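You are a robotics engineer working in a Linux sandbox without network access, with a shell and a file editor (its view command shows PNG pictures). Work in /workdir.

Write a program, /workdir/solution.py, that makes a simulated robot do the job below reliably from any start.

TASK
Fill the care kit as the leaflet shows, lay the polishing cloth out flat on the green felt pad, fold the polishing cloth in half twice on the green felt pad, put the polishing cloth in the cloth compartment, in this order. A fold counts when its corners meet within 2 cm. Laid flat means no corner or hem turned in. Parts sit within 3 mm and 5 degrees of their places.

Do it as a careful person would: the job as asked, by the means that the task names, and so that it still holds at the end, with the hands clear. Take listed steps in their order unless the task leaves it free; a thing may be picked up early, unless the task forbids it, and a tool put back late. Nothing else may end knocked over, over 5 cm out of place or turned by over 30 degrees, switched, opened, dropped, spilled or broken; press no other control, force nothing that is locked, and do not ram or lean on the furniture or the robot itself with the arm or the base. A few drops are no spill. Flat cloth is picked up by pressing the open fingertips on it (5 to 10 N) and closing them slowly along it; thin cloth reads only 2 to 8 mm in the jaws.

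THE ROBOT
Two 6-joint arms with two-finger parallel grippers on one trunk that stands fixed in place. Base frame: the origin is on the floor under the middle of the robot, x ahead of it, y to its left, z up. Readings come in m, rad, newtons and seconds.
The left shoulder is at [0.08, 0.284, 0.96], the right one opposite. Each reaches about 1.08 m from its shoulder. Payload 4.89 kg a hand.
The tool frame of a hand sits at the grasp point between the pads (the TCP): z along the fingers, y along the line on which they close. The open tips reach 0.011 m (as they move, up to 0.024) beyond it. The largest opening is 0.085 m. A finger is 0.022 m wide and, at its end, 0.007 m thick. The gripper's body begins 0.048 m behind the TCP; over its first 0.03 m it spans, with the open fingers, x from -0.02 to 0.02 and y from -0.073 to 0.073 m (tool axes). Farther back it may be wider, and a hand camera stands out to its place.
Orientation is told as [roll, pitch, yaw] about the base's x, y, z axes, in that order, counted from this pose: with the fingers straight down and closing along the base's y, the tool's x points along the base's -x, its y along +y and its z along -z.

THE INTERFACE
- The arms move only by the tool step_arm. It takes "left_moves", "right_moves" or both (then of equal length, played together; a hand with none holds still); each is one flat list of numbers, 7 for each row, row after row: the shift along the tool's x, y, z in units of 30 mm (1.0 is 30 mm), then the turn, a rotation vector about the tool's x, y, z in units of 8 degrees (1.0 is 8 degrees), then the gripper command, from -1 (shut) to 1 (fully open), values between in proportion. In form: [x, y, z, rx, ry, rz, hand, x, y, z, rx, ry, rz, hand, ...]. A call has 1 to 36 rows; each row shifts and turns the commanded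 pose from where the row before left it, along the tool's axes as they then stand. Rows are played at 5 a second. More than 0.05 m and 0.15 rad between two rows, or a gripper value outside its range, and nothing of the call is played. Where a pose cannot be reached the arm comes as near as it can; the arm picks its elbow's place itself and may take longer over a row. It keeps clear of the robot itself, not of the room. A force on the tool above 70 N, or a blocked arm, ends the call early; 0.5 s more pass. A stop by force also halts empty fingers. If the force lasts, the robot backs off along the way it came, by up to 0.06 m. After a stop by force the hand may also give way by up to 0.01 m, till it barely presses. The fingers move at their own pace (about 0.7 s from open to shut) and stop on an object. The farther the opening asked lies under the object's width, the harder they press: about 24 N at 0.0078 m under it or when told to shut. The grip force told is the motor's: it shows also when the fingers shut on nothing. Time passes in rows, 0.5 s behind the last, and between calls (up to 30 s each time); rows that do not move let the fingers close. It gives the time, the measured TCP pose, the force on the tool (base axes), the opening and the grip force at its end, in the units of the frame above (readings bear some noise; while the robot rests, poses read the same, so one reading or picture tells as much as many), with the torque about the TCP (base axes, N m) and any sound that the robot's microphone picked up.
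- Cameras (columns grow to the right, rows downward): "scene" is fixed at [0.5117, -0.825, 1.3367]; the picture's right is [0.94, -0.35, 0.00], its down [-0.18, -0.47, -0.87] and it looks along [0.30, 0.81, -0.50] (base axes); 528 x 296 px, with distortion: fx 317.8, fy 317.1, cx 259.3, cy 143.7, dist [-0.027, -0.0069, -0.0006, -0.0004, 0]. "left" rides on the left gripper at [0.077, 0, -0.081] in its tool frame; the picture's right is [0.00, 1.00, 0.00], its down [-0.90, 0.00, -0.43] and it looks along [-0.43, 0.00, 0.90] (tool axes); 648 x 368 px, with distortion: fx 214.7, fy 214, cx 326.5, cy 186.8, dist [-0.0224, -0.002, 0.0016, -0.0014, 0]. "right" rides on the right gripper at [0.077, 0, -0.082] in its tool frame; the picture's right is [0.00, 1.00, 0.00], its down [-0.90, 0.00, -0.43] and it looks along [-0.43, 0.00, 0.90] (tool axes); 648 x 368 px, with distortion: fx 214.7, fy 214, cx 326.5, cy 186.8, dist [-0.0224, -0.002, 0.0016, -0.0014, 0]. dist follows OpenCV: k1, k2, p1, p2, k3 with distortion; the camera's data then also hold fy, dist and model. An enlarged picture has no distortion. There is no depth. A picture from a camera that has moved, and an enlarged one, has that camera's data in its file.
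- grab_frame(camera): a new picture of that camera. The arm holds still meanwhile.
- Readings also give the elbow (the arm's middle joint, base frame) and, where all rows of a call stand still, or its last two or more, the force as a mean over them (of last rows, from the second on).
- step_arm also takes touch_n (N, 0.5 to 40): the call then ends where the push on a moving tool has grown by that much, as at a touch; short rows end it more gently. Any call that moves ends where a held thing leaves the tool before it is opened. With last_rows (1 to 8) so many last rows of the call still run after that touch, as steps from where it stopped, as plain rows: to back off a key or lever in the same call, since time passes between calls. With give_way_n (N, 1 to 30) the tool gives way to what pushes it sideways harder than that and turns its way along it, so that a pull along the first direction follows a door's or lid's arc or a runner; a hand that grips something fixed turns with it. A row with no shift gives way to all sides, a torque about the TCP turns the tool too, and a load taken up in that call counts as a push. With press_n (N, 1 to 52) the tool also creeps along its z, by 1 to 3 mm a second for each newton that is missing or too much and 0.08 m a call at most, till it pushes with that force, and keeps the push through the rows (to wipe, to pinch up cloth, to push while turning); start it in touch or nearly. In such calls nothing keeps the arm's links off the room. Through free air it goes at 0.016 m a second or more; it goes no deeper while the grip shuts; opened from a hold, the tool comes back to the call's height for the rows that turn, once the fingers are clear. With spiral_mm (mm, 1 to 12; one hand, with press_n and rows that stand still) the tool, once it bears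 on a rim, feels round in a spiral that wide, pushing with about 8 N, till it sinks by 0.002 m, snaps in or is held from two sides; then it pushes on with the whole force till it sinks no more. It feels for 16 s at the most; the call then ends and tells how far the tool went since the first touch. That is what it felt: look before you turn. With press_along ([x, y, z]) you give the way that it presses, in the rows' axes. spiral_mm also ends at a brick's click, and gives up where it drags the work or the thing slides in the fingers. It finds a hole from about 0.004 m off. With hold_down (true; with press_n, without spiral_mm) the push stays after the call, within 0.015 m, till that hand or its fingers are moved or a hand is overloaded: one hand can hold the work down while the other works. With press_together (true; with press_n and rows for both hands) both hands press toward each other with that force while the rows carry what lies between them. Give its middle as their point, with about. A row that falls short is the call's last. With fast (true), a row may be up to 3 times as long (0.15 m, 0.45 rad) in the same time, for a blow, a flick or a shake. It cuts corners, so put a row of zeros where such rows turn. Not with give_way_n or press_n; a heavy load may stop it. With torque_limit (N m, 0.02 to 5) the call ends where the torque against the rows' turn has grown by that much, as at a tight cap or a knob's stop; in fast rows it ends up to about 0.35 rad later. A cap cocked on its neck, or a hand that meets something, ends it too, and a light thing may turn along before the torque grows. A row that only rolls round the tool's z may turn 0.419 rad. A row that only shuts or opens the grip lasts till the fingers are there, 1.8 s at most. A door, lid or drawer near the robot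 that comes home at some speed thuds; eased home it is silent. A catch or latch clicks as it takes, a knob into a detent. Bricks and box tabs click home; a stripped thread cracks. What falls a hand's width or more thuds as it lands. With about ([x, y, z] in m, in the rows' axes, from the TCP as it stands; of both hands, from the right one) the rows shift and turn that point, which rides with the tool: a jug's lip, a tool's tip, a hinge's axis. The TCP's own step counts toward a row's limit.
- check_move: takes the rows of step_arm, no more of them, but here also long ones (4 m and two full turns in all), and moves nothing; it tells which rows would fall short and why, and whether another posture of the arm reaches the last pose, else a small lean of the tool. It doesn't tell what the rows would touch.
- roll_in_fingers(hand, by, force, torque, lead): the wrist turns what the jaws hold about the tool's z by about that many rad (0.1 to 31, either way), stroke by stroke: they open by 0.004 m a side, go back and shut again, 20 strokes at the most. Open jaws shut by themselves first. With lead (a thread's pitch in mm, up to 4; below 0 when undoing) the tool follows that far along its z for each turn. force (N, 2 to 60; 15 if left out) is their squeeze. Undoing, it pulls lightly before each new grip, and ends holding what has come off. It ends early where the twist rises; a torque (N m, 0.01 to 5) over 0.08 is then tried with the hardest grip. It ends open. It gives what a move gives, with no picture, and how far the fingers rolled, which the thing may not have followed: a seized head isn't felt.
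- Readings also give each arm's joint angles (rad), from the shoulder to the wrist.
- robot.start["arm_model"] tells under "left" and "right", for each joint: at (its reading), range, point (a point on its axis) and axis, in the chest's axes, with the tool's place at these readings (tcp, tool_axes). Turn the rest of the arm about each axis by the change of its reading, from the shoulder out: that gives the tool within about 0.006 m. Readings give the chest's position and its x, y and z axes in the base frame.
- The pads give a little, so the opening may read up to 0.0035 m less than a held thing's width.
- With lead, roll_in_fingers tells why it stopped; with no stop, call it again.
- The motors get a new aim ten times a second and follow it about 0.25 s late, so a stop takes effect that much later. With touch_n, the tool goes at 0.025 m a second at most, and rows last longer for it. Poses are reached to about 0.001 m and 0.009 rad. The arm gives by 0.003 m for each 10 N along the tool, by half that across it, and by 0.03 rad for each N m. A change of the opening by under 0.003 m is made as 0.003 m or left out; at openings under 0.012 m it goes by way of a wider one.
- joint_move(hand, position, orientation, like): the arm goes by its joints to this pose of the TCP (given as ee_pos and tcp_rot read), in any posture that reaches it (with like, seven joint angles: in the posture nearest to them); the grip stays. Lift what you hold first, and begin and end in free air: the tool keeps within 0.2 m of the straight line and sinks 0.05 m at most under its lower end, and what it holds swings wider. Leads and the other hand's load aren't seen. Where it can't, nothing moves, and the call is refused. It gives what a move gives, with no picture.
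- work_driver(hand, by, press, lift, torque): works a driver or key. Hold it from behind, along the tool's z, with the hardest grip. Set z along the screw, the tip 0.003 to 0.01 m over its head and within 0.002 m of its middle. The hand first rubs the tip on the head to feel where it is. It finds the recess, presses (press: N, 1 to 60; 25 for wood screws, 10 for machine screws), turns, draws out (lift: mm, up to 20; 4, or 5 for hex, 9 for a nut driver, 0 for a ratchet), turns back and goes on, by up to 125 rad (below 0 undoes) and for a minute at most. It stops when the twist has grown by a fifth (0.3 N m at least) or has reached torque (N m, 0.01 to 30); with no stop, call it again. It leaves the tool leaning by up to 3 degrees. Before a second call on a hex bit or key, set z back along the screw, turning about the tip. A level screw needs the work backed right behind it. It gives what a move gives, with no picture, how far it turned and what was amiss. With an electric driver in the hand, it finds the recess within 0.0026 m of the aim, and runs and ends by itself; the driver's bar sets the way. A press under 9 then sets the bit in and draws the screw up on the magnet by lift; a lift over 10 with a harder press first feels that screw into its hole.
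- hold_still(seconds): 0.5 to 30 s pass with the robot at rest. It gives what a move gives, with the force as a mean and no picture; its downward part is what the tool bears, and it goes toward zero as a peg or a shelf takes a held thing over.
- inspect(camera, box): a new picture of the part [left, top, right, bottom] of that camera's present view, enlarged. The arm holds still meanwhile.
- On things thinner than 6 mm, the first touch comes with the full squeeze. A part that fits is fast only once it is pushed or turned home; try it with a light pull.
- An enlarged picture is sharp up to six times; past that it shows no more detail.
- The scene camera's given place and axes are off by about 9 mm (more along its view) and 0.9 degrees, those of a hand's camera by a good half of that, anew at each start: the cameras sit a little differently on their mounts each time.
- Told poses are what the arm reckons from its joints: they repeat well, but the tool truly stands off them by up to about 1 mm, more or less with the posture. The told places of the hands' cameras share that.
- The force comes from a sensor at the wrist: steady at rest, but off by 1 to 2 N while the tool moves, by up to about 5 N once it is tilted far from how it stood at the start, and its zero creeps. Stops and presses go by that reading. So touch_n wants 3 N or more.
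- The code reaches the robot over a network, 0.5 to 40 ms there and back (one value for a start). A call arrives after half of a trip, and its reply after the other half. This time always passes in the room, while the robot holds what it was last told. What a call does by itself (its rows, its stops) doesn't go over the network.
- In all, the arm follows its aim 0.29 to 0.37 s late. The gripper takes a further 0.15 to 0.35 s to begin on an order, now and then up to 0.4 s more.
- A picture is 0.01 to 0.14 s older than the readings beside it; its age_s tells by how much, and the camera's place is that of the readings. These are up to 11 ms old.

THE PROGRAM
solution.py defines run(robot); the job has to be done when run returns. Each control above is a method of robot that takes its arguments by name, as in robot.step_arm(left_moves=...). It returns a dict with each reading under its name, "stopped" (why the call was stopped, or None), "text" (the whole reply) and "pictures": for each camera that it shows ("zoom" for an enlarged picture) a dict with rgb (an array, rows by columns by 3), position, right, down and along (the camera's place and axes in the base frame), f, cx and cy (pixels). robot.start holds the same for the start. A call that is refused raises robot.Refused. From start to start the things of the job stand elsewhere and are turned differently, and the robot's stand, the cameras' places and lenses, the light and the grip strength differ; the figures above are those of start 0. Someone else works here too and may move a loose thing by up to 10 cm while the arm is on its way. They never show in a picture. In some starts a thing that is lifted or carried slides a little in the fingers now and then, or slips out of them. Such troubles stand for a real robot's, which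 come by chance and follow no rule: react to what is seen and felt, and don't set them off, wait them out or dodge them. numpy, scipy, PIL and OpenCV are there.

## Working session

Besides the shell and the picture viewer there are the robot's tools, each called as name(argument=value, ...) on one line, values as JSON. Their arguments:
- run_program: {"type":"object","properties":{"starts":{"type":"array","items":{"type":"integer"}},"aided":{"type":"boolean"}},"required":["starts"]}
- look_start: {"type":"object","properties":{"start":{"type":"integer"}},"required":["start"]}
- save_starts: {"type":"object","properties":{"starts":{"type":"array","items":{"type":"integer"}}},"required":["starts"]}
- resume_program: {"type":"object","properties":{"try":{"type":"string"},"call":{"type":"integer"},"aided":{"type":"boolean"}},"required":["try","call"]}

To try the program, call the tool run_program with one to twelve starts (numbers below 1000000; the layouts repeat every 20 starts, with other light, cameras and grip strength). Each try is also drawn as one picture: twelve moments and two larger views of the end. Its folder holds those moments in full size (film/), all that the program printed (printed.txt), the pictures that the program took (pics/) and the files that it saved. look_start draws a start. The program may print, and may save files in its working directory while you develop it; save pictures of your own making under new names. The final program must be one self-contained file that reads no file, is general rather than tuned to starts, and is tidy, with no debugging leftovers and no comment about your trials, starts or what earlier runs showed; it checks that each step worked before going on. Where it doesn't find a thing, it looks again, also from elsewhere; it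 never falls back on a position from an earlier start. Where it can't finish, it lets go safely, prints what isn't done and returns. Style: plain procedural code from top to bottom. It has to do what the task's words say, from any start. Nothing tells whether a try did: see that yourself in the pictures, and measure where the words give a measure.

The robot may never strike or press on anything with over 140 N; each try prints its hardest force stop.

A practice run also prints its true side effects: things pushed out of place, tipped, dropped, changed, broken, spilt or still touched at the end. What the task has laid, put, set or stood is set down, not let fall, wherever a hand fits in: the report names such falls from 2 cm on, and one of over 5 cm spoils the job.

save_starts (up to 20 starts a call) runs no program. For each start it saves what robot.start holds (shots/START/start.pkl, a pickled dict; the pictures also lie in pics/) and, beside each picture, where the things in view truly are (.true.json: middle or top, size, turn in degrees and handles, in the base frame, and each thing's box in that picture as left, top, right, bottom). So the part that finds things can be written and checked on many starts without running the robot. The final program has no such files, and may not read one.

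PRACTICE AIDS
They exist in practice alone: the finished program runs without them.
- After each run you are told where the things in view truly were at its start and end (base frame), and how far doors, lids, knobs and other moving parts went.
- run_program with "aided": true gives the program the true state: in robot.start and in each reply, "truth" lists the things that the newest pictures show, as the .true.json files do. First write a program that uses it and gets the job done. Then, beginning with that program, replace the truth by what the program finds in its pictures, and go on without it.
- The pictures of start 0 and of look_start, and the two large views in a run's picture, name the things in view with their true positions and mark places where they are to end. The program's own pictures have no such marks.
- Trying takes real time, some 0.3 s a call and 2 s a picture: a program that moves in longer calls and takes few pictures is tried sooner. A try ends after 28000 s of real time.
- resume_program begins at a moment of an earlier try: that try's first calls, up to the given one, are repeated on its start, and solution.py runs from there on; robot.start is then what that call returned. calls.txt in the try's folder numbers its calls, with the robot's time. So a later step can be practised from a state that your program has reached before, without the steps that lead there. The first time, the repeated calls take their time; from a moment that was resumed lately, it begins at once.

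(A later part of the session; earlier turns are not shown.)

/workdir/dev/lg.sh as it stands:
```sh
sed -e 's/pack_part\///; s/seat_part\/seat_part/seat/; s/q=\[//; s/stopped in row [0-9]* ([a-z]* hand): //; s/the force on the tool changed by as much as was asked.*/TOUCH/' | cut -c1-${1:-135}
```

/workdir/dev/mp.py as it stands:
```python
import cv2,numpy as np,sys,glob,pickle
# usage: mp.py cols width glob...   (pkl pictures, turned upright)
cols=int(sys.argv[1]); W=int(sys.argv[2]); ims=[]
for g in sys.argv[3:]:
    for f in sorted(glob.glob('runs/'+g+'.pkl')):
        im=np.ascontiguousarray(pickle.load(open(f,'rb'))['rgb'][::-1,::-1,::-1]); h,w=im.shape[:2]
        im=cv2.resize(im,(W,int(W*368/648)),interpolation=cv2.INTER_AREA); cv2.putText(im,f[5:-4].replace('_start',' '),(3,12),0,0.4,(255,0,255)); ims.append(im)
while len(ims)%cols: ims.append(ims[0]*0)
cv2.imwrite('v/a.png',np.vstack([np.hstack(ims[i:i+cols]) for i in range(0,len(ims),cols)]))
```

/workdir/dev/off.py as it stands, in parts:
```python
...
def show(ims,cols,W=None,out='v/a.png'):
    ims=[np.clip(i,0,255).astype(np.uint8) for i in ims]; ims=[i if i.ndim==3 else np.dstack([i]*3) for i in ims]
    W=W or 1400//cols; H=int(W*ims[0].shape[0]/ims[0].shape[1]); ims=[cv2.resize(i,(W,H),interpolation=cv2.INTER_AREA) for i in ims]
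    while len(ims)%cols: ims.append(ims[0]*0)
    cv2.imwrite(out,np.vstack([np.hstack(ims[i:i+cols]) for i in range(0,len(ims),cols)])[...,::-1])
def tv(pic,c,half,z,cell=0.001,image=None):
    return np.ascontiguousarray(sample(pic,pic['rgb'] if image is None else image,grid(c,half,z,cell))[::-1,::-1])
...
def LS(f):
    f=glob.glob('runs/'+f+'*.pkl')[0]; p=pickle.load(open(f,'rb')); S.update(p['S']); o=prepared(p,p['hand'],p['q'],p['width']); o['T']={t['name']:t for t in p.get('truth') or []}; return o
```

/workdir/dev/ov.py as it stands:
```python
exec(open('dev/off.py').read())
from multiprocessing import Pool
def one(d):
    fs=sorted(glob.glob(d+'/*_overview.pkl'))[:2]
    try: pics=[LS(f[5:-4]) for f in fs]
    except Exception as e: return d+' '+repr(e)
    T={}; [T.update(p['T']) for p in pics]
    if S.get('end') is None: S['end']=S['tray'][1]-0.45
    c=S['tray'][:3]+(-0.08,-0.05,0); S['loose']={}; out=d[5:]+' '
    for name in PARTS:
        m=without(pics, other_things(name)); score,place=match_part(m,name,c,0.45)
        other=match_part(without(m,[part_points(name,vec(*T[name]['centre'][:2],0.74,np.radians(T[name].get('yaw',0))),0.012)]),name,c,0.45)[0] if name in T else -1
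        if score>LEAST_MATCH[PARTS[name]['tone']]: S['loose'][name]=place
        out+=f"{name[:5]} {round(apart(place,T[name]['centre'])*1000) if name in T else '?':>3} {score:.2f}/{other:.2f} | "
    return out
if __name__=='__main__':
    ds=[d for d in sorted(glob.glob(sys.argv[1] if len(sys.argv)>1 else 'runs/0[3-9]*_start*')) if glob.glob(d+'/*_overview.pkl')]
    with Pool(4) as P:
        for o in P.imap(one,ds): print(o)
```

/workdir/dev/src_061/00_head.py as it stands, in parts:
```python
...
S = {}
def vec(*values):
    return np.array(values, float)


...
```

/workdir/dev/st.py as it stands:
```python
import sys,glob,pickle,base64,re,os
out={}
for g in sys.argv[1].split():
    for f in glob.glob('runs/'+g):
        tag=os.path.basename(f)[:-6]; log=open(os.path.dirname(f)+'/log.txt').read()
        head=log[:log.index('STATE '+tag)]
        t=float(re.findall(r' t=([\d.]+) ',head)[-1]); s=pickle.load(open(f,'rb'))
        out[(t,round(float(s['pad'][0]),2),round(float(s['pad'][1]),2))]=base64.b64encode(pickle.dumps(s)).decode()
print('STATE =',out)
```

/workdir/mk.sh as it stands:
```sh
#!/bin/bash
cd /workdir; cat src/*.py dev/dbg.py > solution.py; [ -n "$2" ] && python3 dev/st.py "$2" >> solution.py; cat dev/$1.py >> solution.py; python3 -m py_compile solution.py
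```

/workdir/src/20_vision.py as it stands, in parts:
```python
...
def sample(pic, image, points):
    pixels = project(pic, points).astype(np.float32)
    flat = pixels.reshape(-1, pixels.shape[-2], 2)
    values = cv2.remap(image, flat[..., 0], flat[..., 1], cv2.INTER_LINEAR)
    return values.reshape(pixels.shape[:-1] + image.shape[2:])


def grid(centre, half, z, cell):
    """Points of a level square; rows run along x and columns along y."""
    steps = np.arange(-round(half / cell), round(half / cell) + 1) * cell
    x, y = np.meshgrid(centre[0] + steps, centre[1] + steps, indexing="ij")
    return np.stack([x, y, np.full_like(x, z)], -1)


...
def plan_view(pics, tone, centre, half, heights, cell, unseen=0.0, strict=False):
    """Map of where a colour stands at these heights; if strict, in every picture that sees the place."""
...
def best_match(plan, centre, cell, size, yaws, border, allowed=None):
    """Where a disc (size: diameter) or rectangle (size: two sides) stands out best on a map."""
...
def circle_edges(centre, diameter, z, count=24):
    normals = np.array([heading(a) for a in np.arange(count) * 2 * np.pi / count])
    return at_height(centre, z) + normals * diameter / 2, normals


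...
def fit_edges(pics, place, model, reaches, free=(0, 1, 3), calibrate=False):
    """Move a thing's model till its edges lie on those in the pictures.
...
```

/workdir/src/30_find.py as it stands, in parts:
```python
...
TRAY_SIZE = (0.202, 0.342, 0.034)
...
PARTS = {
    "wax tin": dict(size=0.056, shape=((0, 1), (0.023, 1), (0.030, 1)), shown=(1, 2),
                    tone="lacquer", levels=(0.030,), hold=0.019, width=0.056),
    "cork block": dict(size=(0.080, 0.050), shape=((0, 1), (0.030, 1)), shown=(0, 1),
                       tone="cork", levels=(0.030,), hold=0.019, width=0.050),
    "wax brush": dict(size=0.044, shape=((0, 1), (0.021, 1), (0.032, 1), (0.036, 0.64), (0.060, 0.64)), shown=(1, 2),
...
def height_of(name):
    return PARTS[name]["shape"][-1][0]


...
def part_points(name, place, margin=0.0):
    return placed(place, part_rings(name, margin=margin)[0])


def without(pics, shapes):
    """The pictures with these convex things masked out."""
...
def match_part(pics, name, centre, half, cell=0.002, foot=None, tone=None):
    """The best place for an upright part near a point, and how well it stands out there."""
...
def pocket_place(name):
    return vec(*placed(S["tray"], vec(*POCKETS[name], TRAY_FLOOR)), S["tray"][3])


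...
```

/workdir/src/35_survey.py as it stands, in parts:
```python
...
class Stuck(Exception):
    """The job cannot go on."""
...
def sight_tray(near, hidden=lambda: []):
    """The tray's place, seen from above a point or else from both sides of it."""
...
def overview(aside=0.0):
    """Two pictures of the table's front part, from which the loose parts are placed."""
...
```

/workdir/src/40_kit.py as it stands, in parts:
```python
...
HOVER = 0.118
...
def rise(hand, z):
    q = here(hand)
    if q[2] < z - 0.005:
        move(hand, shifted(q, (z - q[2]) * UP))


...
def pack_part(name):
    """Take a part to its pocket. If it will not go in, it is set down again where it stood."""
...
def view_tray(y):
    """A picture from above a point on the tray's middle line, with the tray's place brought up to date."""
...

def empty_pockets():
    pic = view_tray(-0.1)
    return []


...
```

```bash
cd /workdir; python3 - <<'E'
p='src/40_kit.py'; s=open(p).read()
s=s[:s.index('def empty_pockets')]+'''def in_pocket(pic, name):
    place = pocket_place(name)
    hiding = [part_points(other, pocket_place(other), 0.002) for other in S["packed"]
              if other != name and height_of(other) > height_of(name) - 0.005]
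    tone = "black on pine" if PARTS[name]["tone"] == "black" else None
    return match_part(without([pic], hiding), name, place, 0.008, 0.001, place[2], tone)[0] > 0.16


def empty_pockets():
    """The parts that are not in their pockets, seen from up to three sides."""
    missing = list(PARTS)
    for y in (-0.1, -0.05, -0.15):
        if missing:
            pic = view_tray(y)
            missing = [name for name in missing if not in_pocket(pic, name)]
    return missing


def find_and_pack(name):
    for attempt, aside in enumerate((0, 0, 0.06, -0.06, 0)):
        if attempt or name not in S["loose"]:
            S["tray"] = sight_tray(S["tray"][:3])
            overview(aside)
        done = name in S["loose"] and pack_part(name)
        rise("right", S["table"] + HOVER)
        if done:
            return
    raise Stuck(f"the {name} could not be packed")


def fill_kit():
    overview()
    missing = list(PARTS)
    for _ in range(2):
        for name in missing:
            find_and_pack(name)
        missing = empty_pockets()
        S["packed"] = [name for name in PARTS if name not in missing]
    if missing:
        raise Stuck(f"the {missing[0]} does not stay in its pocket")


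'''
s=s.replace('''        for name in missing:
            find_and_pack(name)
        missing = empty_pockets()
        S["packed"] = [name for name in PARTS if name not in missing]
    if missing:
        raise Stuck(f"the {missing[0]} does not stay in its pocket")''','''        for name in missing:
            find_and_pack(name)
        missing = empty_pockets()
        if not missing:
            return
        S["packed"] = [name for name in PARTS if name not in missing]
    raise Stuck(f"the {missing[0]} does not stay in its pocket")''')
open(p,'w').write(s)
p='src/50_spread.py'; s=open(p).read().rstrip()+'\n\n\n'; open(p,'w').write(s)
E
./mk.sh r_full
```

```text
(no output)
```

run_program(starts=[120,121,122,123,127,128,130,133,134,135,136,139], aided=true)

```text
start 120: the program ran to its end; ended at 373 s after 198 calls; force stops 0; side effects: none; picture: runs/085_start120/film.png
truly, at the start (base frame, m): cork block middle [0.742, -0.123, 0.755], turned 178.0 degrees; wax tin middle [0.687, -0.008, 0.756], turned -85.0 degrees; wax brush middle [0.757, -0.22, 0.77], turned -63.0 degrees; oil bottle middle [0.757, -0.307, 0.786], turned -105.0 degrees; yellow wax stick middle [0.7, -0.277, 0.771], turned -88.0 degrees; red wax stick middle [0.686, -0.15, 0.771], turned 168.0 degrees; black wax stick middle [0.776, -0.425, 0.771], turned 149.0 degrees; polishing cloth middle [0.948, 0.533, 0.757], its own corners [[0.846, 0.575, 0.741], [0.845, 0.498, 0.75], [1.034, 0.529, 0.741], [0.968, 0.628, 0.742]], 30% lying open; green felt pad top [0.845, 0.215, 0.743], turned -90.0 degrees; cloth compartment top [0.912, -0.1, 0.746], turned -90.0 degrees; care kit tray middle [0.912, -0.17, 0.757], turned -90.0 degrees
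truly, at the end (base frame, m): cork block middle [0.881, -0.237, 0.761], turned 90.0 degrees; wax tin middle [0.97, -0.239, 0.762], turned -84.0 degrees; wax brush middle [0.971, -0.303, 0.776], turned -63.0 degrees; oil bottle middle [0.916, -0.303, 0.792], turned -105.0 degrees; yellow wax stick middle [0.835, -0.28, 0.777], turned -89.0 degrees; red wax stick middle [0.835, -0.319, 0.777], turned 168.0 degrees; black wax stick middle [0.868, -0.3, 0.777], turned 147.0 degrees; polishing cloth middle [0.913, -0.107, 0.75], its own corners [[0.826, -0.052, 0.747], [0.833, -0.047, 0.75], [0.852, -0.036, 0.747], [0.828, -0.064, 0.747]], 26% lying open; green felt pad top [0.845, 0.215, 0.743], turned -90.0 degrees; cloth compartment top [0.912, -0.099, 0.746], turned -90.0 degrees; care kit tray middle [0.912, -0.169, 0.757], turned -90.0 degrees
The job is done.
= kit 165 probes 1311111 worst 2
= flat True draws 1 strokes 3 ((0.755, 0.97), [289, 290, 294, 296, 411, 415])
= pinch True [0.0019, 0.0019]
= strip True [0.27, 0.152] 0.967 [[-1, 2, 1], [-5, 0, 6], [-289, -9, -20], 'max', 8]
= hem True [0.0019, 0.0019]
= packet True [0.149, 0.151] 0.937 [[-1, 1, 0], [-2, 1, -1], [2, -4, 2], 'max', 7]
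= slid 0.012 [[0, 1, 0], [2, -4, 0], [-3, -12, 4], 'max', 15]
= crease True 0.0029
= end True [[-7, -5, -3], [-24, -28, 0], [10, 0, -2], 'max', 37]
373 947

start 121: the program ran to its end; ended at 407 s after 221 calls; force stops 0; side effects: none; picture: runs/085_start121/film.png
truly, at the start (base frame, m): cork block middle [0.743, -0.076, 0.755], turned -88.0 degrees; wax tin middle [0.747, -0.001, 0.756], turned 93.0 degrees; wax brush middle [0.668, -0.162, 0.77], turned -174.0 degrees; oil bottle middle [0.734, -0.317, 0.786], turned 154.0 degrees; yellow wax stick middle [0.839, -0.391, 0.771], turned 150.0 degrees; red wax stick middle [0.675, -0.275, 0.771], turned -86.0 degrees; black wax stick middle [0.673, -0.094, 0.771], turned -63.0 degrees; polishing cloth middle [0.89, 0.503, 0.758], its own corners [[0.814, 0.563, 0.756], [0.79, 0.495, 0.749], [0.984, 0.458, 0.741], [0.955, 0.592, 0.741]], 27% lying open; green felt pad top [0.845, 0.215, 0.743], turned -90.0 degrees; cloth compartment top [0.912, -0.1, 0.746], turned -90.0 degrees; care kit tray middle [0.912, -0.17, 0.757], turned -90.0 degrees
truly, at the end (base frame, m): cork block middle [0.882, -0.237, 0.761], turned -91.0 degrees; wax tin middle [0.969, -0.239, 0.762], turned 92.0 degrees; wax brush middle [0.971, -0.304, 0.776], turned 166.0 degrees; oil bottle middle [0.914, -0.303, 0.792], turned 142.0 degrees; yellow wax stick middle [0.836, -0.282, 0.777], turned 150.0 degrees; red wax stick middle [0.834, -0.32, 0.777], turned -86.0 degrees; black wax stick middle [0.868, -0.3, 0.777], turned -63.0 degrees; polishing cloth middle [0.921, -0.106, 0.749], its own corners [[0.836, -0.045, 0.747], [0.838, -0.047, 0.751], [0.85, -0.05, 0.747], [0.851, -0.049, 0.747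]], 26% lying open; green felt pad top [0.845, 0.215, 0.743], turned -90.0 degrees; cloth compartment top [0.912, -0.099, 0.746], turned -90.0 degrees; care kit tray middle [0.912, -0.169, 0.757], turned -90.0 degrees
The job is done.
! #40 t=63.2 pack_part/carry_part r q=[0.7421,   w=0.0389 stopped in row 3 (right hand): the held thing left the tool;
! sight_tray [0.9127, -0.173, 0.7395, -0.008]
! #78 t=122.3 pack_part/carry_part r q=[0.7346,  w=0.0215 stopped in row 3 (right hand): the held thing left the tool;
! sight_tray [0.9118, -0.1705, 0.7395, -0.0102]
= kit 204 probes 1111111 worst 2
= flat True draws 1 strokes 3 ((0.751, 0.98), [288, 293, 293, 296, 412, 415])
= pinch True [0.0019, 0.0019]
= strip True [0.267, 0.151] 0.972 [[0, 4, 5], [-4, -1, 4], [-290, -2, -18], 'max', 6]
= hem True [0.0019, 0.0019]
= packet True [0.141, 0.154] 0.942 [[2, 2, 1], [2, -1, 0], [-1, -2, 2], 'max', 5]
= slid 0.013 [[0, 3, 0], [4, -5, 0], [-6, 0, 3], 'max', 9]
= crease True 0.0033
= end True [[-2, 2, -4], [1, 1, 0], [14, -4, -2], 'max', 16]
406 1002

start 122: the program ran to its end; ended at 394 s after 218 calls; force stops 0; side effects: none; picture: runs/085_start122/film.png
truly, at the start (base frame, m): cork block middle [0.752, -0.131, 0.755], turned -90.0 degrees; wax tin middle [0.757, -0.05, 0.756], turned -58.0 degrees; wax brush middle [0.75, -0.31, 0.77], turned 153.0 degrees; oil bottle middle [0.671, -0.067, 0.786], turned -131.0 degrees; yellow wax stick middle [0.691, -0.425, 0.771], turned 44.0 degrees; red wax stick middle [0.732, -0.386, 0.771], turned -48.0 degrees; black wax stick middle [0.677, -0.156, 0.771], turned 173.0 degrees; polishing cloth middle [0.911, 0.526, 0.759], its own corners [[0.82, 0.546, 0.746], [0.834, 0.468, 0.756], [0.999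, 0.542, 0.741], [0.943, 0.636, 0.741]], 26% lying open; green felt pad top [0.845, 0.165, 0.743], turned -90.0 degrees; cloth compartment top [0.912, -0.15, 0.746], turned -90.0 degrees
truly, at the end (base frame, m): cork block middle [0.881, -0.286, 0.761], turned -90.0 degrees; wax tin middle [0.969, -0.287, 0.762], turned -68.0 degrees; wax brush middle [0.971, -0.352, 0.776], turned 144.0 degrees; oil bottle middle [0.915, -0.351, 0.792], turned -131.0 degrees; yellow wax stick middle [0.835, -0.328, 0.777], turned 44.0 degrees; red wax stick middle [0.835, -0.367, 0.777], turned -48.0 degrees; black wax stick middle [0.869, -0.348, 0.777], turned 173.0 degrees; polishing cloth middle [0.917, -0.145, 0.749], its own corners [[0.843, -0.078, 0.753], [0.844, -0.081, 0.754], [0.856, -0.072, 0.747], [0.845, -0.077, 0.752]], 27% lying open; green felt pad top [0.845, 0.165, 0.743], turned -90.0 degrees; cloth compartment top [0.913, -0.147, 0.746], turned -90.0 degrees; care kit tray middle [0.912, -0.217, 0.757], turned -90.0 degrees
The job is done.
! sight_tray [0.9118, -0.2176, 0.7396, -0.0111]
= kit 191 probes 1313111 worst 2
= flat True draws 1 strokes 3 ((0.759, 0.97), [286, 289, 293, 294, 410, 411])
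= pinch True [0.0021, 0.0021]
= strip True [0.267, 0.151] 0.971 [[-5, 4, 9], [-6, 1, 5], [-282, -12, -33], 'max', 11]
= hem True [0.0021, 0.0021]
= packet True [0.149, 0.149] 0.971 [[-2, 4, 2], [8, -2, -4], [-3, -2, 5], 'max', 11]
= slid 0.013 [[-3, 4, 2], [7, -3, -6], [-2, 0, 5], 'max', 12]
= crease True 0.0028
= end True [[-1, 3, -1], [-11, -5, 5], [7, 5, -4], 'max', 17]
394 995

start 123: the program ran to its end; ended at 356 s after 192 calls; force stops 0; side effects: none; picture: runs/085_start123/film.png
truly, at the start (base frame, m): cork block middle [0.653, -0.134, 0.755], turned -90.0 degrees; wax tin middle [0.653, -0.056, 0.756], turned 169.0 degrees; wax brush middle [0.694, -0.377, 0.77], turned 8.0 degrees; oil bottle middle [0.668, -0.221, 0.786], turned -110.0 degrees; yellow wax stick middle [0.636, -0.363, 0.771], turned -131.0 degrees; red wax stick middle [0.735, -0.537, 0.771], turned -172.0 degrees; black wax stick middle [0.673, -0.459, 0.771], turned -133.0 degrees; polishing cloth middle [0.787, 0.511, 0.757], its own corners [[0.694, 0.546, 0.741], [0.695, 0.467, 0.749], [0.872, 0.515, 0.741], [0.86, 0.607, 0.743]], 28% lying open; green felt pad top [0.795, 0.165, 0.743], turned -90.0 degrees; cloth compartment top [0.862, -0.15, 0.746], turned -90.0 degrees; care kit tray middle [0.862, -0.22, 0.757], turned -90.0 degrees
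truly, at the end (base frame, m): cork block middle [0.832, -0.288, 0.761], turned -90.0 degrees; wax tin middle [0.92, -0.289, 0.762], turned 169.0 degrees; wax brush middle [0.922, -0.355, 0.776], turned 8.0 degrees; oil bottle middle [0.865, -0.355, 0.792], turned -110.0 degrees; yellow wax stick middle [0.785, -0.332, 0.777], turned -131.0 degrees; red wax stick middle [0.785, -0.37, 0.777], turned -172.0 degrees; black wax stick middle [0.818, -0.352, 0.777], turned -133.0 degrees; polishing cloth middle [0.867, -0.145, 0.749], its own corners [[0.793, -0.074, 0.748], [0.797, -0.078, 0.751], [0.805, -0.074, 0.747], [0.796, -0.077, 0.747]], 27% lying open; green felt pad top [0.795, 0.165, 0.743], turned -90.0 degrees; cloth compartment top [0.862, -0.149, 0.746], turned -90.0 degrees; care kit tray middle [0.862, -0.219, 0.757], turned -90.0 degrees
The job is done.
= kit 155 probes 1111111 worst 2
= flat True draws 1 strokes 3 ((0.751, 0.99), [290, 293, 295, 296, 414, 416])
= pinch True [0.002, 0.002]
= strip True [0.269, 0.151] 0.98 [[1, 3, 1], [-4, 0, 7], [-292, -2, -15], 'max', 8]
= hem True [0.002, 0.002]
= packet True [0.148, 0.15] 0.967 [[0, 3, 1], [2, -2, -2], [-1, 0, 2], 'max', 5]
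= slid 0.012 [[0, 3, 1], [5, -4, -2], [-2, 0, 2], 'max', 7]
= crease True 0.0029
= end True [[-4, 4, -3], [-9, -3, 0], [6, 0, -2], 'max', 12]
356 902

start 127: the program ran to its end; ended at 363 s after 205 calls; force stops 0; side effects: none; picture: runs/085_start127/film.png
truly, at the start (base frame, m): cork block middle [0.669, -0.192, 0.755], turned 106.0 degrees; wax tin middle [0.67, -0.067, 0.756], turned -107.0 degrees; wax brush middle [0.696, -0.291, 0.77], turned -3.0 degrees; oil bottle middle [0.779, -0.436, 0.786], turned -110.0 degrees; yellow wax stick middle [0.691, -0.342, 0.771], turned -128.0 degrees; red wax stick middle [0.73, -0.413, 0.771], turned 91.0 degrees; black wax stick middle [0.66, -0.5, 0.771], turned 45.0 degrees; polishing cloth middle [0.806, 0.419, 0.756], its own corners [[0.698, 0.436, 0.747], [0.721, 0.362, 0.749], [0.902, 0.429, 0.741], [0.87, 0.509, 0.741]], 29% lying open; green felt pad top [0.795, 0.165, 0.743], turned -90.0 degrees; cloth compartment top [0.862, -0.15, 0.746], turned -90.0 degrees; care kit tray middle [0.862, -0.22, 0.757], turned -90.0 degrees
truly, at the end (base frame, m): cork block middle [0.833, -0.288, 0.761], turned 90.0 degrees; wax tin middle [0.919, -0.289, 0.762], turned -107.0 degrees; wax brush middle [0.921, -0.354, 0.776], turned -13.0 degrees; oil bottle middle [0.865, -0.353, 0.792], turned -110.0 degrees; yellow wax stick middle [0.785, -0.331, 0.777], turned -128.0 degrees; red wax stick middle [0.784, -0.369, 0.777], turned 91.0 degrees; black wax stick middle [0.818, -0.35, 0.777], turned 45.0 degrees; polishing cloth middle [0.868, -0.146, 0.749], its own corners [[0.794, -0.076, 0.748], [0.796, -0.081, 0.755], [0.809, -0.07, 0.747], [0.798, -0.078, 0.747]],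 27% lying open; green felt pad top [0.795, 0.165, 0.743], turned -90.0 degrees; cloth compartment top [0.862, -0.149, 0.746], turned -90.0 degrees; care kit tray middle [0.862, -0.219, 0.757], turned -90.0 degrees
The job is done.
= kit 166 probes 1141111 worst 2
= flat True draws 1 strokes 3 ((0.753, 0.99), [289, 292, 294, 296, 411, 416])
= pinch True [0.0019, 0.0019]
= strip True [0.268, 0.152] 0.966 [[-1, 5, 0], [-6, -3, 6], [-290, -2, -19], 'max', 9]
= hem True [0.0019, 0.0019]
= packet True [0.148, 0.151] 0.961 [[0, 5, 0], [7, -5, -5], [-8, 1, 4], 'max', 14]
= slid 0.012 [[0, 5, 0], [4, -4, -4], [-3, 2, 3], 'max', 9]
= crease True 0.0036
= end True [[-2, 5, -7], [-11, -8, 0], [8, 4, -4], 'max', 19]
364 869

start 128: the program ran to its end; ended at 386 s after 213 calls; force stops 0; side effects: none; picture: runs/085_start128/film.png
truly, at the start (base frame, m): cork block middle [0.735, -0.18, 0.755], turned 99.0 degrees; wax tin middle [0.702, -0.076, 0.756], turned 173.0 degrees; wax brush middle [0.838, -0.513, 0.77], turned -90.0 degrees; oil bottle middle [0.725, -0.264, 0.786], turned 82.0 degrees; yellow wax stick middle [0.784, -0.277, 0.771], turned -104.0 degrees; red wax stick middle [0.683, -0.375, 0.771], turned 87.0 degrees; black wax stick middle [0.84, -0.419, 0.771], turned 63.0 degrees; polishing cloth middle [0.831, 0.504, 0.756], its own corners [[0.73, 0.5, 0.741], [0.766, 0.43, 0.749], [0.912, 0.546, 0.741], [0.797, 0.59, 0.741]], 26% lying open; green felt pad top [0.845, 0.165, 0.743], turned -90.0 degrees; cloth compartment top [0.912, -0.15, 0.746], turned -90.0 degrees
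truly, at the end (base frame, m): cork block middle [0.882, -0.288, 0.761], turned 90.0 degrees; wax tin middle [0.97, -0.289, 0.762], turned 168.0 degrees; wax brush middle [0.972, -0.354, 0.776], turned -91.0 degrees; oil bottle middle [0.915, -0.355, 0.792], turned 82.0 degrees; yellow wax stick middle [0.837, -0.333, 0.777], turned -104.0 degrees; red wax stick middle [0.836, -0.37, 0.777], turned 86.0 degrees; black wax stick middle [0.869, -0.352, 0.777], turned 3.0 degrees; polishing cloth middle [0.854, 0.147, 0.744], its own corners [[1.041, 0.238, 0.742], [0.944, -0.038, 0.741], [0.667, 0.055, 0.744], [0.76, 0.33, 0.744]], 100% lying open; green felt pad top [0.845, 0.165, 0.743], turned -90.0 degrees; cloth compartment top [0.912, -0.149, 0.746], turned -90.0 degrees; care kit tray middle [0.912, -0.219, 0.757], turned -90.0 degrees
Stopped, as the cloth no longer lies flat. Not done: fold the cloth twice; put the cloth in its compartment.
= kit 166 probes 1111111 worst 2
= flat True draws 1 strokes 4 ((0.752, 0.98), [291, 292, 292, 294, 410, 417])
= pinch False [0.03, 0.03]
= flat True draws 1 strokes 8 ((0.751, 1.0), [291, 292, 293, 295, 412, 417])
= pinch False [0.0304, 0.03]
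= flat False draws 1 strokes 12 ((0.751, 1.0), [290, 292, 293, 296, 411, 416])
386 798

start 130: the program ran to its end; ended at 390 s after 211 calls; force stops 0; side effects: none; picture: runs/085_start130/film.png
truly, at the start (base frame, m): cork block middle [0.698, -0.188, 0.755], turned -95.0 degrees; wax tin middle [0.645, -0.095, 0.756], turned -58.0 degrees; wax brush middle [0.684, -0.551, 0.77], turned -96.0 degrees; oil bottle middle [0.675, -0.259, 0.786], turned -121.0 degrees; yellow wax stick middle [0.71, -0.388, 0.771], turned -129.0 degrees; red wax stick middle [0.71, -0.329, 0.771], turned -61.0 degrees; black wax stick middle [0.617, -0.228, 0.771], turned 140.0 degrees; polishing cloth middle [0.843, 0.473, 0.758], its own corners [[0.76, 0.499, 0.742], [0.764, 0.425, 0.755], [0.949, 0.477, 0.741], [0.847, 0.566, 0.741]], 26% lying open; green felt pad top [0.795, 0.115, 0.743], turned -90.0 degrees; cloth compartment top [0.862, -0.2, 0.746], turned -90.0 degrees
truly, at the end (base frame, m): cork block middle [0.832, -0.336, 0.761], turned -90.0 degrees; wax tin middle [0.921, -0.337, 0.762], turned -58.0 degrees; wax brush middle [0.922, -0.402, 0.776], turned -100.0 degrees; oil bottle middle [0.865, -0.402, 0.792], turned -123.0 degrees; yellow wax stick middle [0.786, -0.38, 0.777], turned -126.0 degrees; red wax stick middle [0.785, -0.418, 0.777], turned -58.0 degrees; black wax stick middle [0.818, -0.4, 0.777], turned 141.0 degrees; polishing cloth middle [0.867, -0.195, 0.749], its own corners [[0.791, -0.126, 0.747], [0.793, -0.131, 0.751], [0.804, -0.123, 0.747], [0.795, -0.128, 0.747]], 27% lying open; green felt pad top [0.795, 0.115, 0.743], turned -90.0 degrees; cloth compartment top [0.862, -0.197, 0.746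], turned -90.0 degrees; care kit tray middle [0.862, -0.267, 0.757], turned -90.0 degrees
The job is done.
! #55 t=82.7 pack_part/carry_part r q=[0.8276,   w=0.0 stopped in row 7 (right hand): the held thing left the tool; th
! sight_tray [0.8623, -0.2662, 0.7393, 0.0021]
! held oil bottle [-0.8, -0.6, -6.2]
= kit 180 probes 1211111 worst 1
= flat True draws 1 strokes 3 ((0.751, 0.99), [291, 295, 295, 297, 415, 417])
= pinch True [0.0016, 0.0019]
= strip True [0.27, 0.15] 0.969 [[1, 6, 0], [-3, 4, 5], [-289, -8, -20], 'max', 7]
= hem True [0.0019, 0.0019]
= packet True [0.146, 0.151] 0.965 [[0, 5, 1], [3, 1, -1], [-4, 1, 4], 'max', 8]
= slid 0.011 [[0, 6, 1], [7, -3, -1], [-4, 4, 3], 'max', 12]
= crease True 0.0032
= end True [[-2, 5, -4], [-9, -5, 0], [8, 3, -2], 'max', 14]
390 1006

start 133: the program ran to its end; ended at 402 s after 230 calls; force stops 0; side effects: none; picture: runs/085_start133/film.png
truly, at the start (base frame, m): cork block middle [0.644, -0.224, 0.755], turned -180.0 degrees; wax tin middle [0.677, -0.13, 0.756], turned -87.0 degrees; wax brush middle [0.691, -0.362, 0.77], turned -79.0 degrees; oil bottle middle [0.619, -0.343, 0.786], turned 49.0 degrees; yellow wax stick middle [0.722, -0.232, 0.771], turned -28.0 degrees; red wax stick middle [0.699, -0.518, 0.771], turned -107.0 degrees; black wax stick middle [0.669, -0.432, 0.771], turned -18.0 degrees; polishing cloth middle [0.833, 0.373, 0.757], its own corners [[0.734, 0.395, 0.741], [0.748, 0.313, 0.749], [0.925, 0.394, 0.743], [0.815, 0.469, 0.741]], 28% lying open; green felt pad top [0.795, 0.115, 0.743], turned -90.0 degrees; cloth compartment top [0.862, -0.2, 0.746], turned -90.0 degrees; care kit tray middle [0.862, -0.27, 0.757], turned -90.0 degrees
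truly, at the end (base frame, m): cork block middle [0.83, -0.337, 0.761], turned 90.0 degrees; wax tin middle [0.919, -0.339, 0.762], turned -88.0 degrees; wax brush middle [0.921, -0.403, 0.776], turned -79.0 degrees; oil bottle middle [0.864, -0.403, 0.792], turned 48.0 degrees; yellow wax stick middle [0.784, -0.38, 0.777], turned -30.0 degrees; red wax stick middle [0.785, -0.419, 0.777], turned -107.0 degrees; black wax stick middle [0.818, -0.4, 0.777], turned -17.0 degrees; polishing cloth middle [0.864, -0.197, 0.749], its own corners [[0.783, -0.133, 0.748], [0.788, -0.133, 0.75], [0.796, -0.132, 0.747], [0.785, -0.14, 0.747]], 27% lying open; green felt pad top [0.795, 0.115, 0.743], turned -90.0 degrees; cloth compartment top [0.862, -0.198, 0.746], turned -90.0 degrees; care kit tray middle [0.861, -0.268, 0.757], turned -90.0 degrees
The job is done.
= kit 198 probes 1513531 worst 1
= flat True draws 1 strokes 3 ((0.752, 0.98), [291, 294, 294, 296, 415, 416])
= pinch True [0.0019, 0.0019]
= strip True [0.268, 0.152] 0.974 [[-1, 4, 0], [-4, -1, 5], [-292, -2, -16], 'max', 6]
= hem True [0.0019, 0.0019]
= packet True [0.147, 0.152] 0.941 [[-1, 4, 0], [2, 0, -1], [-4, 0, 4], 'max', 7]
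= slid 0.012 [[0, 4, 0], [6, -5, 0], [-4, 0, 3], 'max', 9]
= crease True 0.0036
= end True [[-5, 0, -2], [-11, -8, 0], [5, -3, -2], 'max', 14]
402 908

start 134: the program ran to its end; ended at 145 s after 105 calls; force stops 0; side effects: none; picture: runs/085_start134/film.png
truly, at the start (base frame, m): cork block middle [0.66, -0.125, 0.755], turned 68.0 degrees; wax tin middle [0.701, -0.293, 0.756], turned 47.0 degrees; wax brush middle [0.713, -0.377, 0.77], turned -84.0 degrees; oil bottle middle [0.769, -0.482, 0.786], turned -110.0 degrees; yellow wax stick middle [0.635, -0.289, 0.771], turned 92.0 degrees; red wax stick middle [0.773, -0.532, 0.771], turned 103.0 degrees; black wax stick middle [0.706, -0.501, 0.771], turned 132.0 degrees; polishing cloth middle [0.752, 0.403, 0.755], its own corners [[0.633, 0.423, 0.743], [0.657, 0.356, 0.751], [0.837, 0.411, 0.741], [0.787, 0.506, 0.745]], 30% lying open; green felt pad top [0.795, 0.115, 0.743], turned -90.0 degrees; cloth compartment top [0.862, -0.2, 0.746], turned -90.0 degrees; care kit tray middle [0.862, -0.27, 0.757], turned -90.0 degrees
truly, at the end (base frame, m): cork block middle [0.846, -0.301, 0.761], turned 89.0 degrees; wax tin middle [0.934, -0.304, 0.762], turned 45.0 degrees; wax brush middle [0.94, -0.367, 0.778], turned -87.0 degrees; oil bottle middle [0.904, -0.375, 0.791], turned -98.0 degrees; yellow wax stick middle [0.635, -0.289, 0.771], turned 92.0 degrees; red wax stick middle [0.773, -0.532, 0.771], turned 103.0 degrees; black wax stick middle [0.706, -0.501, 0.771], turned 132.0 degrees; polishing cloth middle [0.752, 0.403, 0.755], its own corners [[0.633, 0.423, 0.743], [0.657, 0.356, 0.751], [0.837, 0.411, 0.741], [0.787, 0.506, 0.745]], 30%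 lying open; green felt pad top [0.795, 0.115, 0.743], turned -90.0 degrees; cloth compartment top [0.879, -0.163, 0.746], turned -91.0 degrees; care kit tray middle [0.878, -0.233, 0.757], turned -91.0 degrees
Stopped, as the oil bottle could not be packed. Not done: fill the care kit; lay the cloth out flat; fold the cloth twice; put the cloth in its compartment.
! sight_tray [0.8779, -0.235, 0.739, -0.021]
! sight_tray [0.8782, -0.235, 0.739, -0.023]
! sight_tray [0.8781, -0.2343, 0.739, -0.023]
! sight_tray [0.878, -0.2348, 0.739, -0.0232]
! sight_tray [0.8784, -0.2344, 0.739, -0.0225]
145 195

start 135: the program ran to its end; ended at 63 s after 41 calls; force stops 0; side effects: none; picture: runs/085_start135/film.png
truly, at the start (base frame, m): cork block middle [0.685, -0.12, 0.755], turned -87.0 degrees; wax tin middle [0.633, -0.262, 0.756], turned -30.0 degrees; wax brush middle [0.681, -0.558, 0.77], turned 113.0 degrees; oil bottle middle [0.696, -0.446, 0.786], turned 168.0 degrees; yellow wax stick middle [0.628, -0.41, 0.771], turned -110.0 degrees; red wax stick middle [0.714, -0.305, 0.771], turned 64.0 degrees; black wax stick middle [0.717, -0.364, 0.771], turned -68.0 degrees; polishing cloth middle [0.865, 0.424, 0.757], its own corners [[0.784, 0.492, 0.742], [0.759, 0.416, 0.75], [0.956, 0.38, 0.741], [0.958, 0.495, 0.741]], 29% lying open; green felt pad top [0.795, 0.115, 0.743], turned -90.0 degrees; cloth compartment top [0.862, -0.2, 0.746], turned -90.0 degrees; care kit tray middle [0.862, -0.27, 0.757], turned -90.0 degrees
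truly, at the end (base frame, m): cork block middle [0.685, -0.12, 0.755], turned -87.0 degrees; wax tin middle [0.919, -0.341, 0.762], turned -31.0 degrees; wax brush middle [0.681, -0.558, 0.77], turned 113.0 degrees; oil bottle middle [0.696, -0.446, 0.786], turned 168.0 degrees; yellow wax stick middle [0.628, -0.41, 0.771], turned -110.0 degrees; red wax stick middle [0.714, -0.305, 0.771], turned 64.0 degrees; black wax stick middle [0.717, -0.364, 0.771], turned -68.0 degrees; polishing cloth middle [0.865, 0.424, 0.757], its own corners [[0.784, 0.492, 0.742], [0.759, 0.416, 0.75], [0.956, 0.38, 0.741], [0.958, 0.495, 0.741]], 29% lying open; green felt pad top [0.795, 0.115, 0.743], turned -90.0 degrees; cloth compartment top [0.862, -0.2, 0.746], turned -90.0 degrees; care kit tray middle [0.862, -0.27, 0.757], turned -90.0 degrees
Stopped, as the tray was not found. Not done: fill the care kit; lay the cloth out flat; fold the cloth twice; put the cloth in its compartment.
63 77

start 136: the program ran to its end; ended at 465 s after 234 calls; force stops 0; side effects: none; picture: runs/085_start136/film.png
truly, at the start (base frame, m): cork block middle [0.695, -0.23, 0.755], turned -97.0 degrees; wax tin middle [0.709, -0.096, 0.756], turned -87.0 degrees; wax brush middle [0.7, -0.333, 0.77], turned 81.0 degrees; oil bottle middle [0.651, -0.428, 0.786], turned 133.0 degrees; yellow wax stick middle [0.61, -0.147, 0.771], turned -110.0 degrees; red wax stick middle [0.636, -0.313, 0.771], turned 164.0 degrees; black wax stick middle [0.688, -0.171, 0.771], turned 1.0 degrees; polishing cloth middle [0.785, 0.488, 0.756], its own corners [[0.712, 0.532, 0.748], [0.69, 0.456, 0.749], [0.881, 0.455, 0.741], [0.826, 0.576, 0.744]], 31% lying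 open; green felt pad top [0.795, 0.115, 0.743], turned -90.0 degrees; cloth compartment top [0.862, -0.2, 0.746], turned -90.0 degrees; care kit tray middle [0.862, -0.27, 0.757], turned -90.0 degrees
truly, at the end (base frame, m): cork block middle [0.831, -0.338, 0.761], turned -90.0 degrees; wax tin middle [0.92, -0.34, 0.762], turned -86.0 degrees; wax brush middle [0.921, -0.403, 0.776], turned 80.0 degrees; oil bottle middle [0.866, -0.403, 0.792], turned 132.0 degrees; yellow wax stick middle [0.786, -0.381, 0.777], turned -110.0 degrees; red wax stick middle [0.785, -0.42, 0.777], turned 165.0 degrees; black wax stick middle [0.82, -0.401, 0.777], turned 1.0 degrees; polishing cloth middle [0.817, -0.199, 0.764], its own corners [[0.747, -0.135, 0.749], [0.741, -0.132, 0.767], [0.885, -0.115, 0.747], [0.733, -0.287, 0.761]], 33% lying open; green felt pad top [0.795, 0.115, 0.743], turned -90.0 degrees; cloth compartment top [0.862, -0.199, 0.746], turned -90.0 degrees; care kit tray middle [0.862, -0.269, 0.757], turned -90.0 degrees
Stopped, as the cloth does not lie within its compartment. Not done: put the cloth in its compartment.
= kit 167 probes 1211111 worst 1
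= flat True draws 1 strokes 3 ((0.753, 0.98), [287, 290, 292, 293, 408, 414])
= pinch True [0.0019, 0.0019]
= strip True [0.266, 0.152] 0.972 [[-3, 6, 6], [-4, -3, 3], [-286, -2, -26], 'max', 9]
= hem False [0.0564, 0.0559]
= strip True [0.268, 0.152] 0.967 [[-4, 6, 7], [-5, -3, 1], [-286, -4, -25], 'max', 10]
= hem False [0.0564, 0.0564]
= strip True [0.267, 0.151] 0.97 [[-4, 6, 7], [-6, -1, 2], [-284, -4, -26], 'max', 10]
= hem True [0.0024, 0.0019]
= packet True [0.148, 0.15] 0.978 [[0, 3, 3], [5, -2, -1], [-6, 4, 3], 'max', 12]
= slid 0.014 [[1, 3, 3], [6, -4, 0], [-6, 6, 2], 'max', 13]
= crease False 0.0485
= slid 0.023 [[0, 3, 6], [38, -24, 3], [-26, 6, 0], 'max', 49]
= crease True 0.0019
= end False [[6, -3, -18], [-152, -172, 14], [65, -68, -4], 'max', 139]
465 1135

start 139: the program ran to its end; ended at 347 s after 176 calls; force stops 0; side effects: none; picture: runs/085_start139/film.png
truly, at the start (base frame, m): cork block middle [0.748, -0.152, 0.755], turned -114.0 degrees; wax tin middle [0.676, -0.061, 0.756], turned -94.0 degrees; wax brush middle [0.672, -0.253, 0.77], turned 28.0 degrees; oil bottle middle [0.756, -0.291, 0.786], turned 53.0 degrees; yellow wax stick middle [0.814, -0.483, 0.771], turned 130.0 degrees; red wax stick middle [0.735, -0.043, 0.771], turned 24.0 degrees; black wax stick middle [0.811, -0.436, 0.771], turned -11.0 degrees; polishing cloth middle [0.932, 0.45, 0.757], its own corners [[0.825, 0.445, 0.742], [0.858, 0.377, 0.748], [1.022, 0.483, 0.741], [0.915, 0.553, 0.741]], 28% lying open; green felt pad top [0.845, 0.165, 0.743], turned -90.0 degrees; cloth compartment top [0.912, -0.15, 0.746], turned -90.0 degrees
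truly, at the end (base frame, m): cork block middle [0.883, -0.287, 0.761], turned -90.0 degrees; wax tin middle [0.971, -0.289, 0.762], turned -90.0 degrees; wax brush middle [0.972, -0.355, 0.776], turned 31.0 degrees; oil bottle middle [0.917, -0.354, 0.792], turned 55.0 degrees; yellow wax stick middle [0.835, -0.331, 0.777], turned 129.0 degrees; red wax stick middle [0.836, -0.369, 0.777], turned 38.0 degrees; black wax stick middle [0.868, -0.35, 0.777], turned -11.0 degrees; polishing cloth middle [0.908, 0.153, 0.747], its own corners [[0.886, 0.077, 0.745], [0.871, 0.048, 0.744], [0.789, 0.265, 0.744], [0.796, 0.25, 0.745]], 44% lying open; green felt pad top [0.845, 0.165, 0.743], turned -90.0 degrees; cloth compartment top [0.912, -0.148, 0.746], turned -90.0 degrees
Stopped, as the cloth does not lie flat. Not done: lay the cloth out flat; fold the cloth twice; put the cloth in its compartment.
! sight_tray [0.9123, -0.2207, 0.7391, -0.0074]
! sight_tray [0.9125, -0.2207, 0.7391, -0.0072]
= kit 186 probes 1111111 worst 2
! #142 t=231.1 draw_onto_pad/drag l q=[0.6389,   w=0.0023 stopped in row 26 (left hand): the force on the tool changed
! #146 t=239.9 draw_onto_pad/drag l q=[0.6397,   w=0.0023 stopped in row 5 (left hand): the force on the tool changed 
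! #150 t=250.0 draw_onto_pad/drag l q=[0.6394,   w=0.0023 stopped in row 5 (left hand): the force on the tool changed 
! #154 t=261.6 draw_onto_pad/drag l q=[0.6393,   w=0.0023 stopped in row 5 (left hand): the force on the tool changed 
= flat False draws 2 strokes 1 ((0.764, 0.44), [17, 33, 195, 212, 215, 232])
347 973
```

```bash
cd /workdir; sed -n '22,$p' runs/085_start135/log.txt | dev/lg.sh 190; python3 dev/mp.py 3 466 '085_start135/01[3-9]*'
```

```text
STATE survey 17
#18 t=28.9 fill_kit/overview r 0.7118, -0.4912, 0.9594, 0.0017, -0.202, 0.0026] F=[0.1, -0.1, 0.1] w=0.0  
#19 PIC 009_overview right
#20 t=31.0 fill_kit/overview r 0.7116, -0.1901, 0.9601, 0.0001, -0.203, -0.001] F=[-0.3, -1.1, 0.2] w=0.0  
#21 PIC 010_overview right
   spot {'wax tin': 2, 'wax brush': 0, 'oil bottle': 3, 'red wax stick': 1, 'yellow wax stick': 4, 'black wax stick': 2}
   plan {'turn': 0.0, 'along': 0.0, 'width': 0.056, 'lean': 0.0, 'end': 0.698, 'start': 0.698, 'open': 0.076, 'room': 0.003}
#22 t=35.0 pick_part r 0.6313, -0.26, 0.857, 0.693, 0.006, 0.0037] F=[0.1, -0.2, 0.2] w=0.076  
#23 PIC 011_pick_part right
   fit wax tin [0.6327, -0.261, 0.7395, 0.0] 1.0 err [-0.3, 1.0] [0.633, -0.262, 0.756]
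#24 t=36.2 pick_part r 0.632, -0.2611, 0.7769, 0.701, -0.0079, -0.0015] F=[-0.8, -0.3, 0.1] w=0.076  
#25 t=37.8 pick_part r 0.6332, -0.2616, 0.7545, 0.701, 0.0002, -0.0064] F=[-0.8, 0.2, 0.2] w=0.076  
#26 t=40.0 pick_part/set_grip r 0.6333, -0.2616, 0.7548, 0.701, 0.0026, -0.0031] F=[-0.3, -0.3, 0.5] w=0.0557  
#27 t=41.5 carry_part r 0.6334, -0.2614, 0.8324, 0.701, 0.0026, -0.0031] F=[-0.3, -0.4, -0.8] w=0.0557  
#28 t=44.1 carry_part r 0.9187, -0.3406, 0.8325, 0.693, 0.0031, 0.0026] F=[-1.0, -0.1, -0.3] w=0.0557  
#29 PIC 012_pack_part right
   tray True [0.8613, -0.2704, 0.7395, 0.0003] [('cork block', [0.685, -0.12, 0.755], -87.0), ('wax tin', [0.918, -0.341, 0.833], -31.0), ('care kit tray', [0.862, -0.27, 0.757], -90.0)]
   held wax tin [-0.7, -0.4, 0.3] -31.0
#30 t=45.4 seat_part/lower_onto r 0.9194, -0.3409, 0.7848, 0.702, 0.0015, 0.0013] F=[-0.4, -0.1, -0.2] w=0.0557  
#31 t=48.3 seat_part/lower_onto r 0.9196, -0.3409, 0.761, 0.702, 0.0013, -0.0015] F=[-0.2, 0.0, 1.0] w=0.0557 TOUCH
#32 t=49.7 set_grip r 0.9197, -0.3409, 0.761, 0.693, 0.0028, -0.0003] F=[-0.3, 0.1, 0.5] w=0.0616  
#33 t=50.9 find_and_pack/rise r 0.9204, -0.3408, 0.8573, 0.693, 0.0028, -0.0003] F=[-0.4, -0.1, -0.4] w=0.0616  
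#34 t=53.5 find_and_pack/sight_tray r 0.7123, -0.2709, 0.9795, 0.0041, -0.103, -0.0024] F=[-0.3, -0.2, 0.3] w=0.0616  
#35 PIC 013_sight_tray right
#36 t=56.0 find_and_pack/sight_tray r 0.7105, -0.4194, 0.9805, 0.0041, -0.103, -0.0024] F=[-0.5, -0.2, 0.0] w=0.0616  
#37 PIC 014_sight_tray right
#38 t=59.2 find_and_pack/sight_tray r 0.7126, -0.122, 0.9795, -0.007, -0.1, 0.0007] F=[-0.5, -0.1, 0.3] w=0.0616  
#39 PIC 015_sight_tray right
#40 t=60.6 leave/park l 0.5937, 0.4759, 0.9896, -0.002, 0.0, 0.002] F=[-1.0, 0.4, -0.8] w=0.0  
#41 t=63.0 leave/park r 0.5936, -0.3847, 0.9898, 0.003, -0.003, -0.0] F=[-0.1, -0.2, -0.1] w=0.0616  
```

View /workdir/v/a.png

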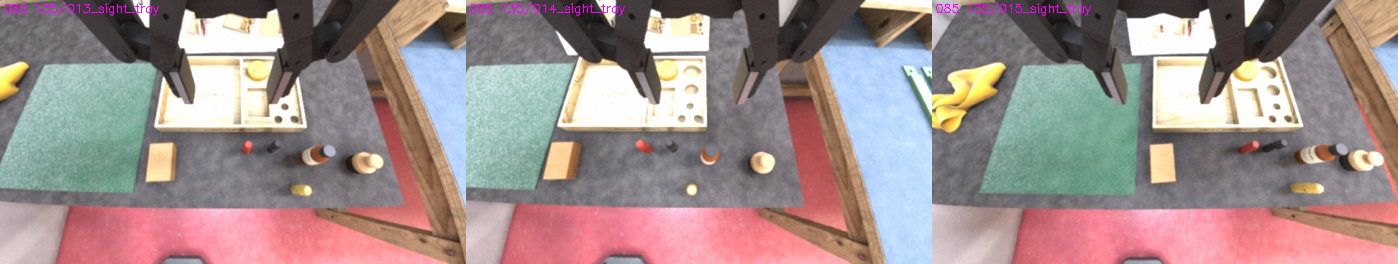

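```bash
cd /workdir; python3 - <<'E'
exec(open('dev/off.py').read())
ims=[]
for n in ('009','010'):
    p=LS('085_start135/'+n); t=p['T']['cork block']; pts=circle_edges(t['centre'],0.024,0.77,12)[0]
    print(np.median(sample(p,p['tones'],pts[None])[0],0),np.median(sample(p,p['rgb'],pts[None])[0],0),S['grey'])
for n in ('013','014','015'):
    p=LS('085_start135/'+n); near=S['tray'][:3]
    cell, z = 0.003, S["table"] + TRAY_SIZE[2]; half=0.25
    plan = plan_view([p], "pine", near, half + 0.22, [z], cell, unseen=0.4)
    allowed = np.abs(grid((0, 0), half + 0.22, 0, cell)).max(-1) < half
    score, spot, yaw = best_match(plan, near, cell, TRAY_SIZE[:2], np.radians(range(-45, 46, 3)), 0.02, allowed)
    print(score,spot,yaw,fit_edges([p], vec(*spot, S["table"], yaw), tray_model, (0.016, 0.008, 0.004, 0.003)), fit_edges([p], S['tray'], tray_model, (0.008, 0.004, 0.003)))
    ims+= [plan[::-1,::-1]*255, tv(p,near,0.47,z,0.003)]
show(ims,6,233)
E
python3 dev/ov.py 'runs/085*'
```

```text
[0.1681 0.3186 0.7795] [255. 208. 154.] {'left': array([84.1113, 78.565 , 76.9312], dtype=float32), 'right': array([115.8925, 112.3404, 116.0723], dtype=float32)}
[0.0804 0.3051 0.7695] [254.5 227.5 174. ] {'left': array([84.1113, 78.565 , 76.9312], dtype=float32), 'right': array([115.8925, 112.3404, 116.0723], dtype=float32)}
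0.5681701302528381 [ 0.8583 -0.2704] 0.0 (array([ 0.864 , -0.2707,  0.7395, -0.0187]), np.float64(0.425)) (array([ 0.864 , -0.2708,  0.7395, -0.0187]), np.float64(0.425))
0.6426972150802612 [ 0.8553 -0.2704] 0.0 (array([ 0.8594, -0.2709,  0.7395,  0.0009]), np.float64(0.3545706371191136)) (array([ 0.8594, -0.2709,  0.7395,  0.0008]), np.float64(0.3601108033240997))
0.6226802468299866 [ 0.8553 -0.2704] 0.0 (array([ 0.8628, -0.2692,  0.7395, -0.0051]), np.float64(0.44565217391304346)) (array([ 0.8628, -0.2692,  0.7395, -0.0051]), np.float64(0.4429347826086957))
085_start120 wax t   5 0.46/0.18 | cork    2 0.90/0.17 | wax b   1 0.49/0.06 | oil b   2 0.50/0.28 | red w   1 0.70/0.15 | yello   0 0.57/0.00 | black   4 0.51/0.30 | 
085_start121 wax t   2 0.89/0.25 | cork    3 0.85/0.15 | wax b   1 0.70/0.07 | oil b   2 0.49/0.20 | red w   1 0.61/0.18 | yello   6 0.33/0.00 | black   2 0.26/0.05 | 
085_start122 wax t   2 0.89/0.13 | cork    1 0.89/0.20 | wax b   2 0.60/0.15 | oil b   3 0.53/0.29 | red w   0 0.67/0.19 | yello   2 0.32/0.00 | black   2 0.29/0.02 | 
085_start123 wax t   2 0.50/0.20 | cork    2 0.83/0.10 | wax b   2 0.56/0.07 | oil b   2 0.50/0.15 | red w   2 0.57/0.12 | yello   7 0.59/0.00 | black   2 0.14/0.03 | 
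085_start127 wax t   1 0.47/0.14 | cork    3 0.86/0.16 | wax b   2 0.57/0.11 | oil b   4 0.67/0.22 | red w   2 0.66/0.18 | yello   3 0.55/0.00 | black   4 0.54/0.23 | 
085_start128 wax t   4 0.47/0.16 | cork    4 0.87/0.18 | wax b   5 0.59/0.06 | oil b   2 0.49/0.21 | red w   2 0.63/0.15 | yello   3 0.59/0.00 | black   3 0.36/0.24 | 
085_start130 wax t   4 0.62/0.14 | cork    3 0.80/0.22 | wax b   2 0.63/0.14 | oil b   2 0.40/0.30 | red w   1 0.61/0.23 | yello   1 0.50/0.00 | black   3 0.34/0.06 | 
085_start133 wax t   3 0.64/0.15 | cork    1 0.87/0.14 | wax b   1 0.59/0.04 | oil b   2 0.47/0.17 | red w   1 0.72/0.16 | yello   3 0.67/0.00 | black   2 0.33/0.09 | 
085_start134 wax t   1 0.82/0.17 | cork    4 0.70/0.11 | wax b   3 0.50/0.09 | oil b   3 0.65/0.19 | red w   2 0.41/0.15 | yello   3 0.57/0.00 | black   4 0.41/0.04 | 
085_start135 wax t   2 0.64/0.19 | cork    5 0.28/0.23 | wax b   0 0.57/0.37 | oil b   3 0.40/0.27 | red w   1 0.66/0.15 | yello   4 0.55/0.00 | black   2 0.35/0.12 | 
085_start136 wax t   2 0.82/0.10 | cork    2 0.86/0.15 | wax b   2 0.53/0.06 | oil b   2 0.45/0.22 | red w   2 0.63/0.19 | yello   3 0.54/0.00 | black   4 0.36/0.23 | 
085_start139 wax t   1 0.48/0.23 | cork    4 0.87/0.11 | wax b   3 0.70/0.09 | oil b   2 0.49/0.23 | red w   2 0.60/0.21 | yello   3 0.59/0.00 | black 200 0.28/0.28 | 
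```

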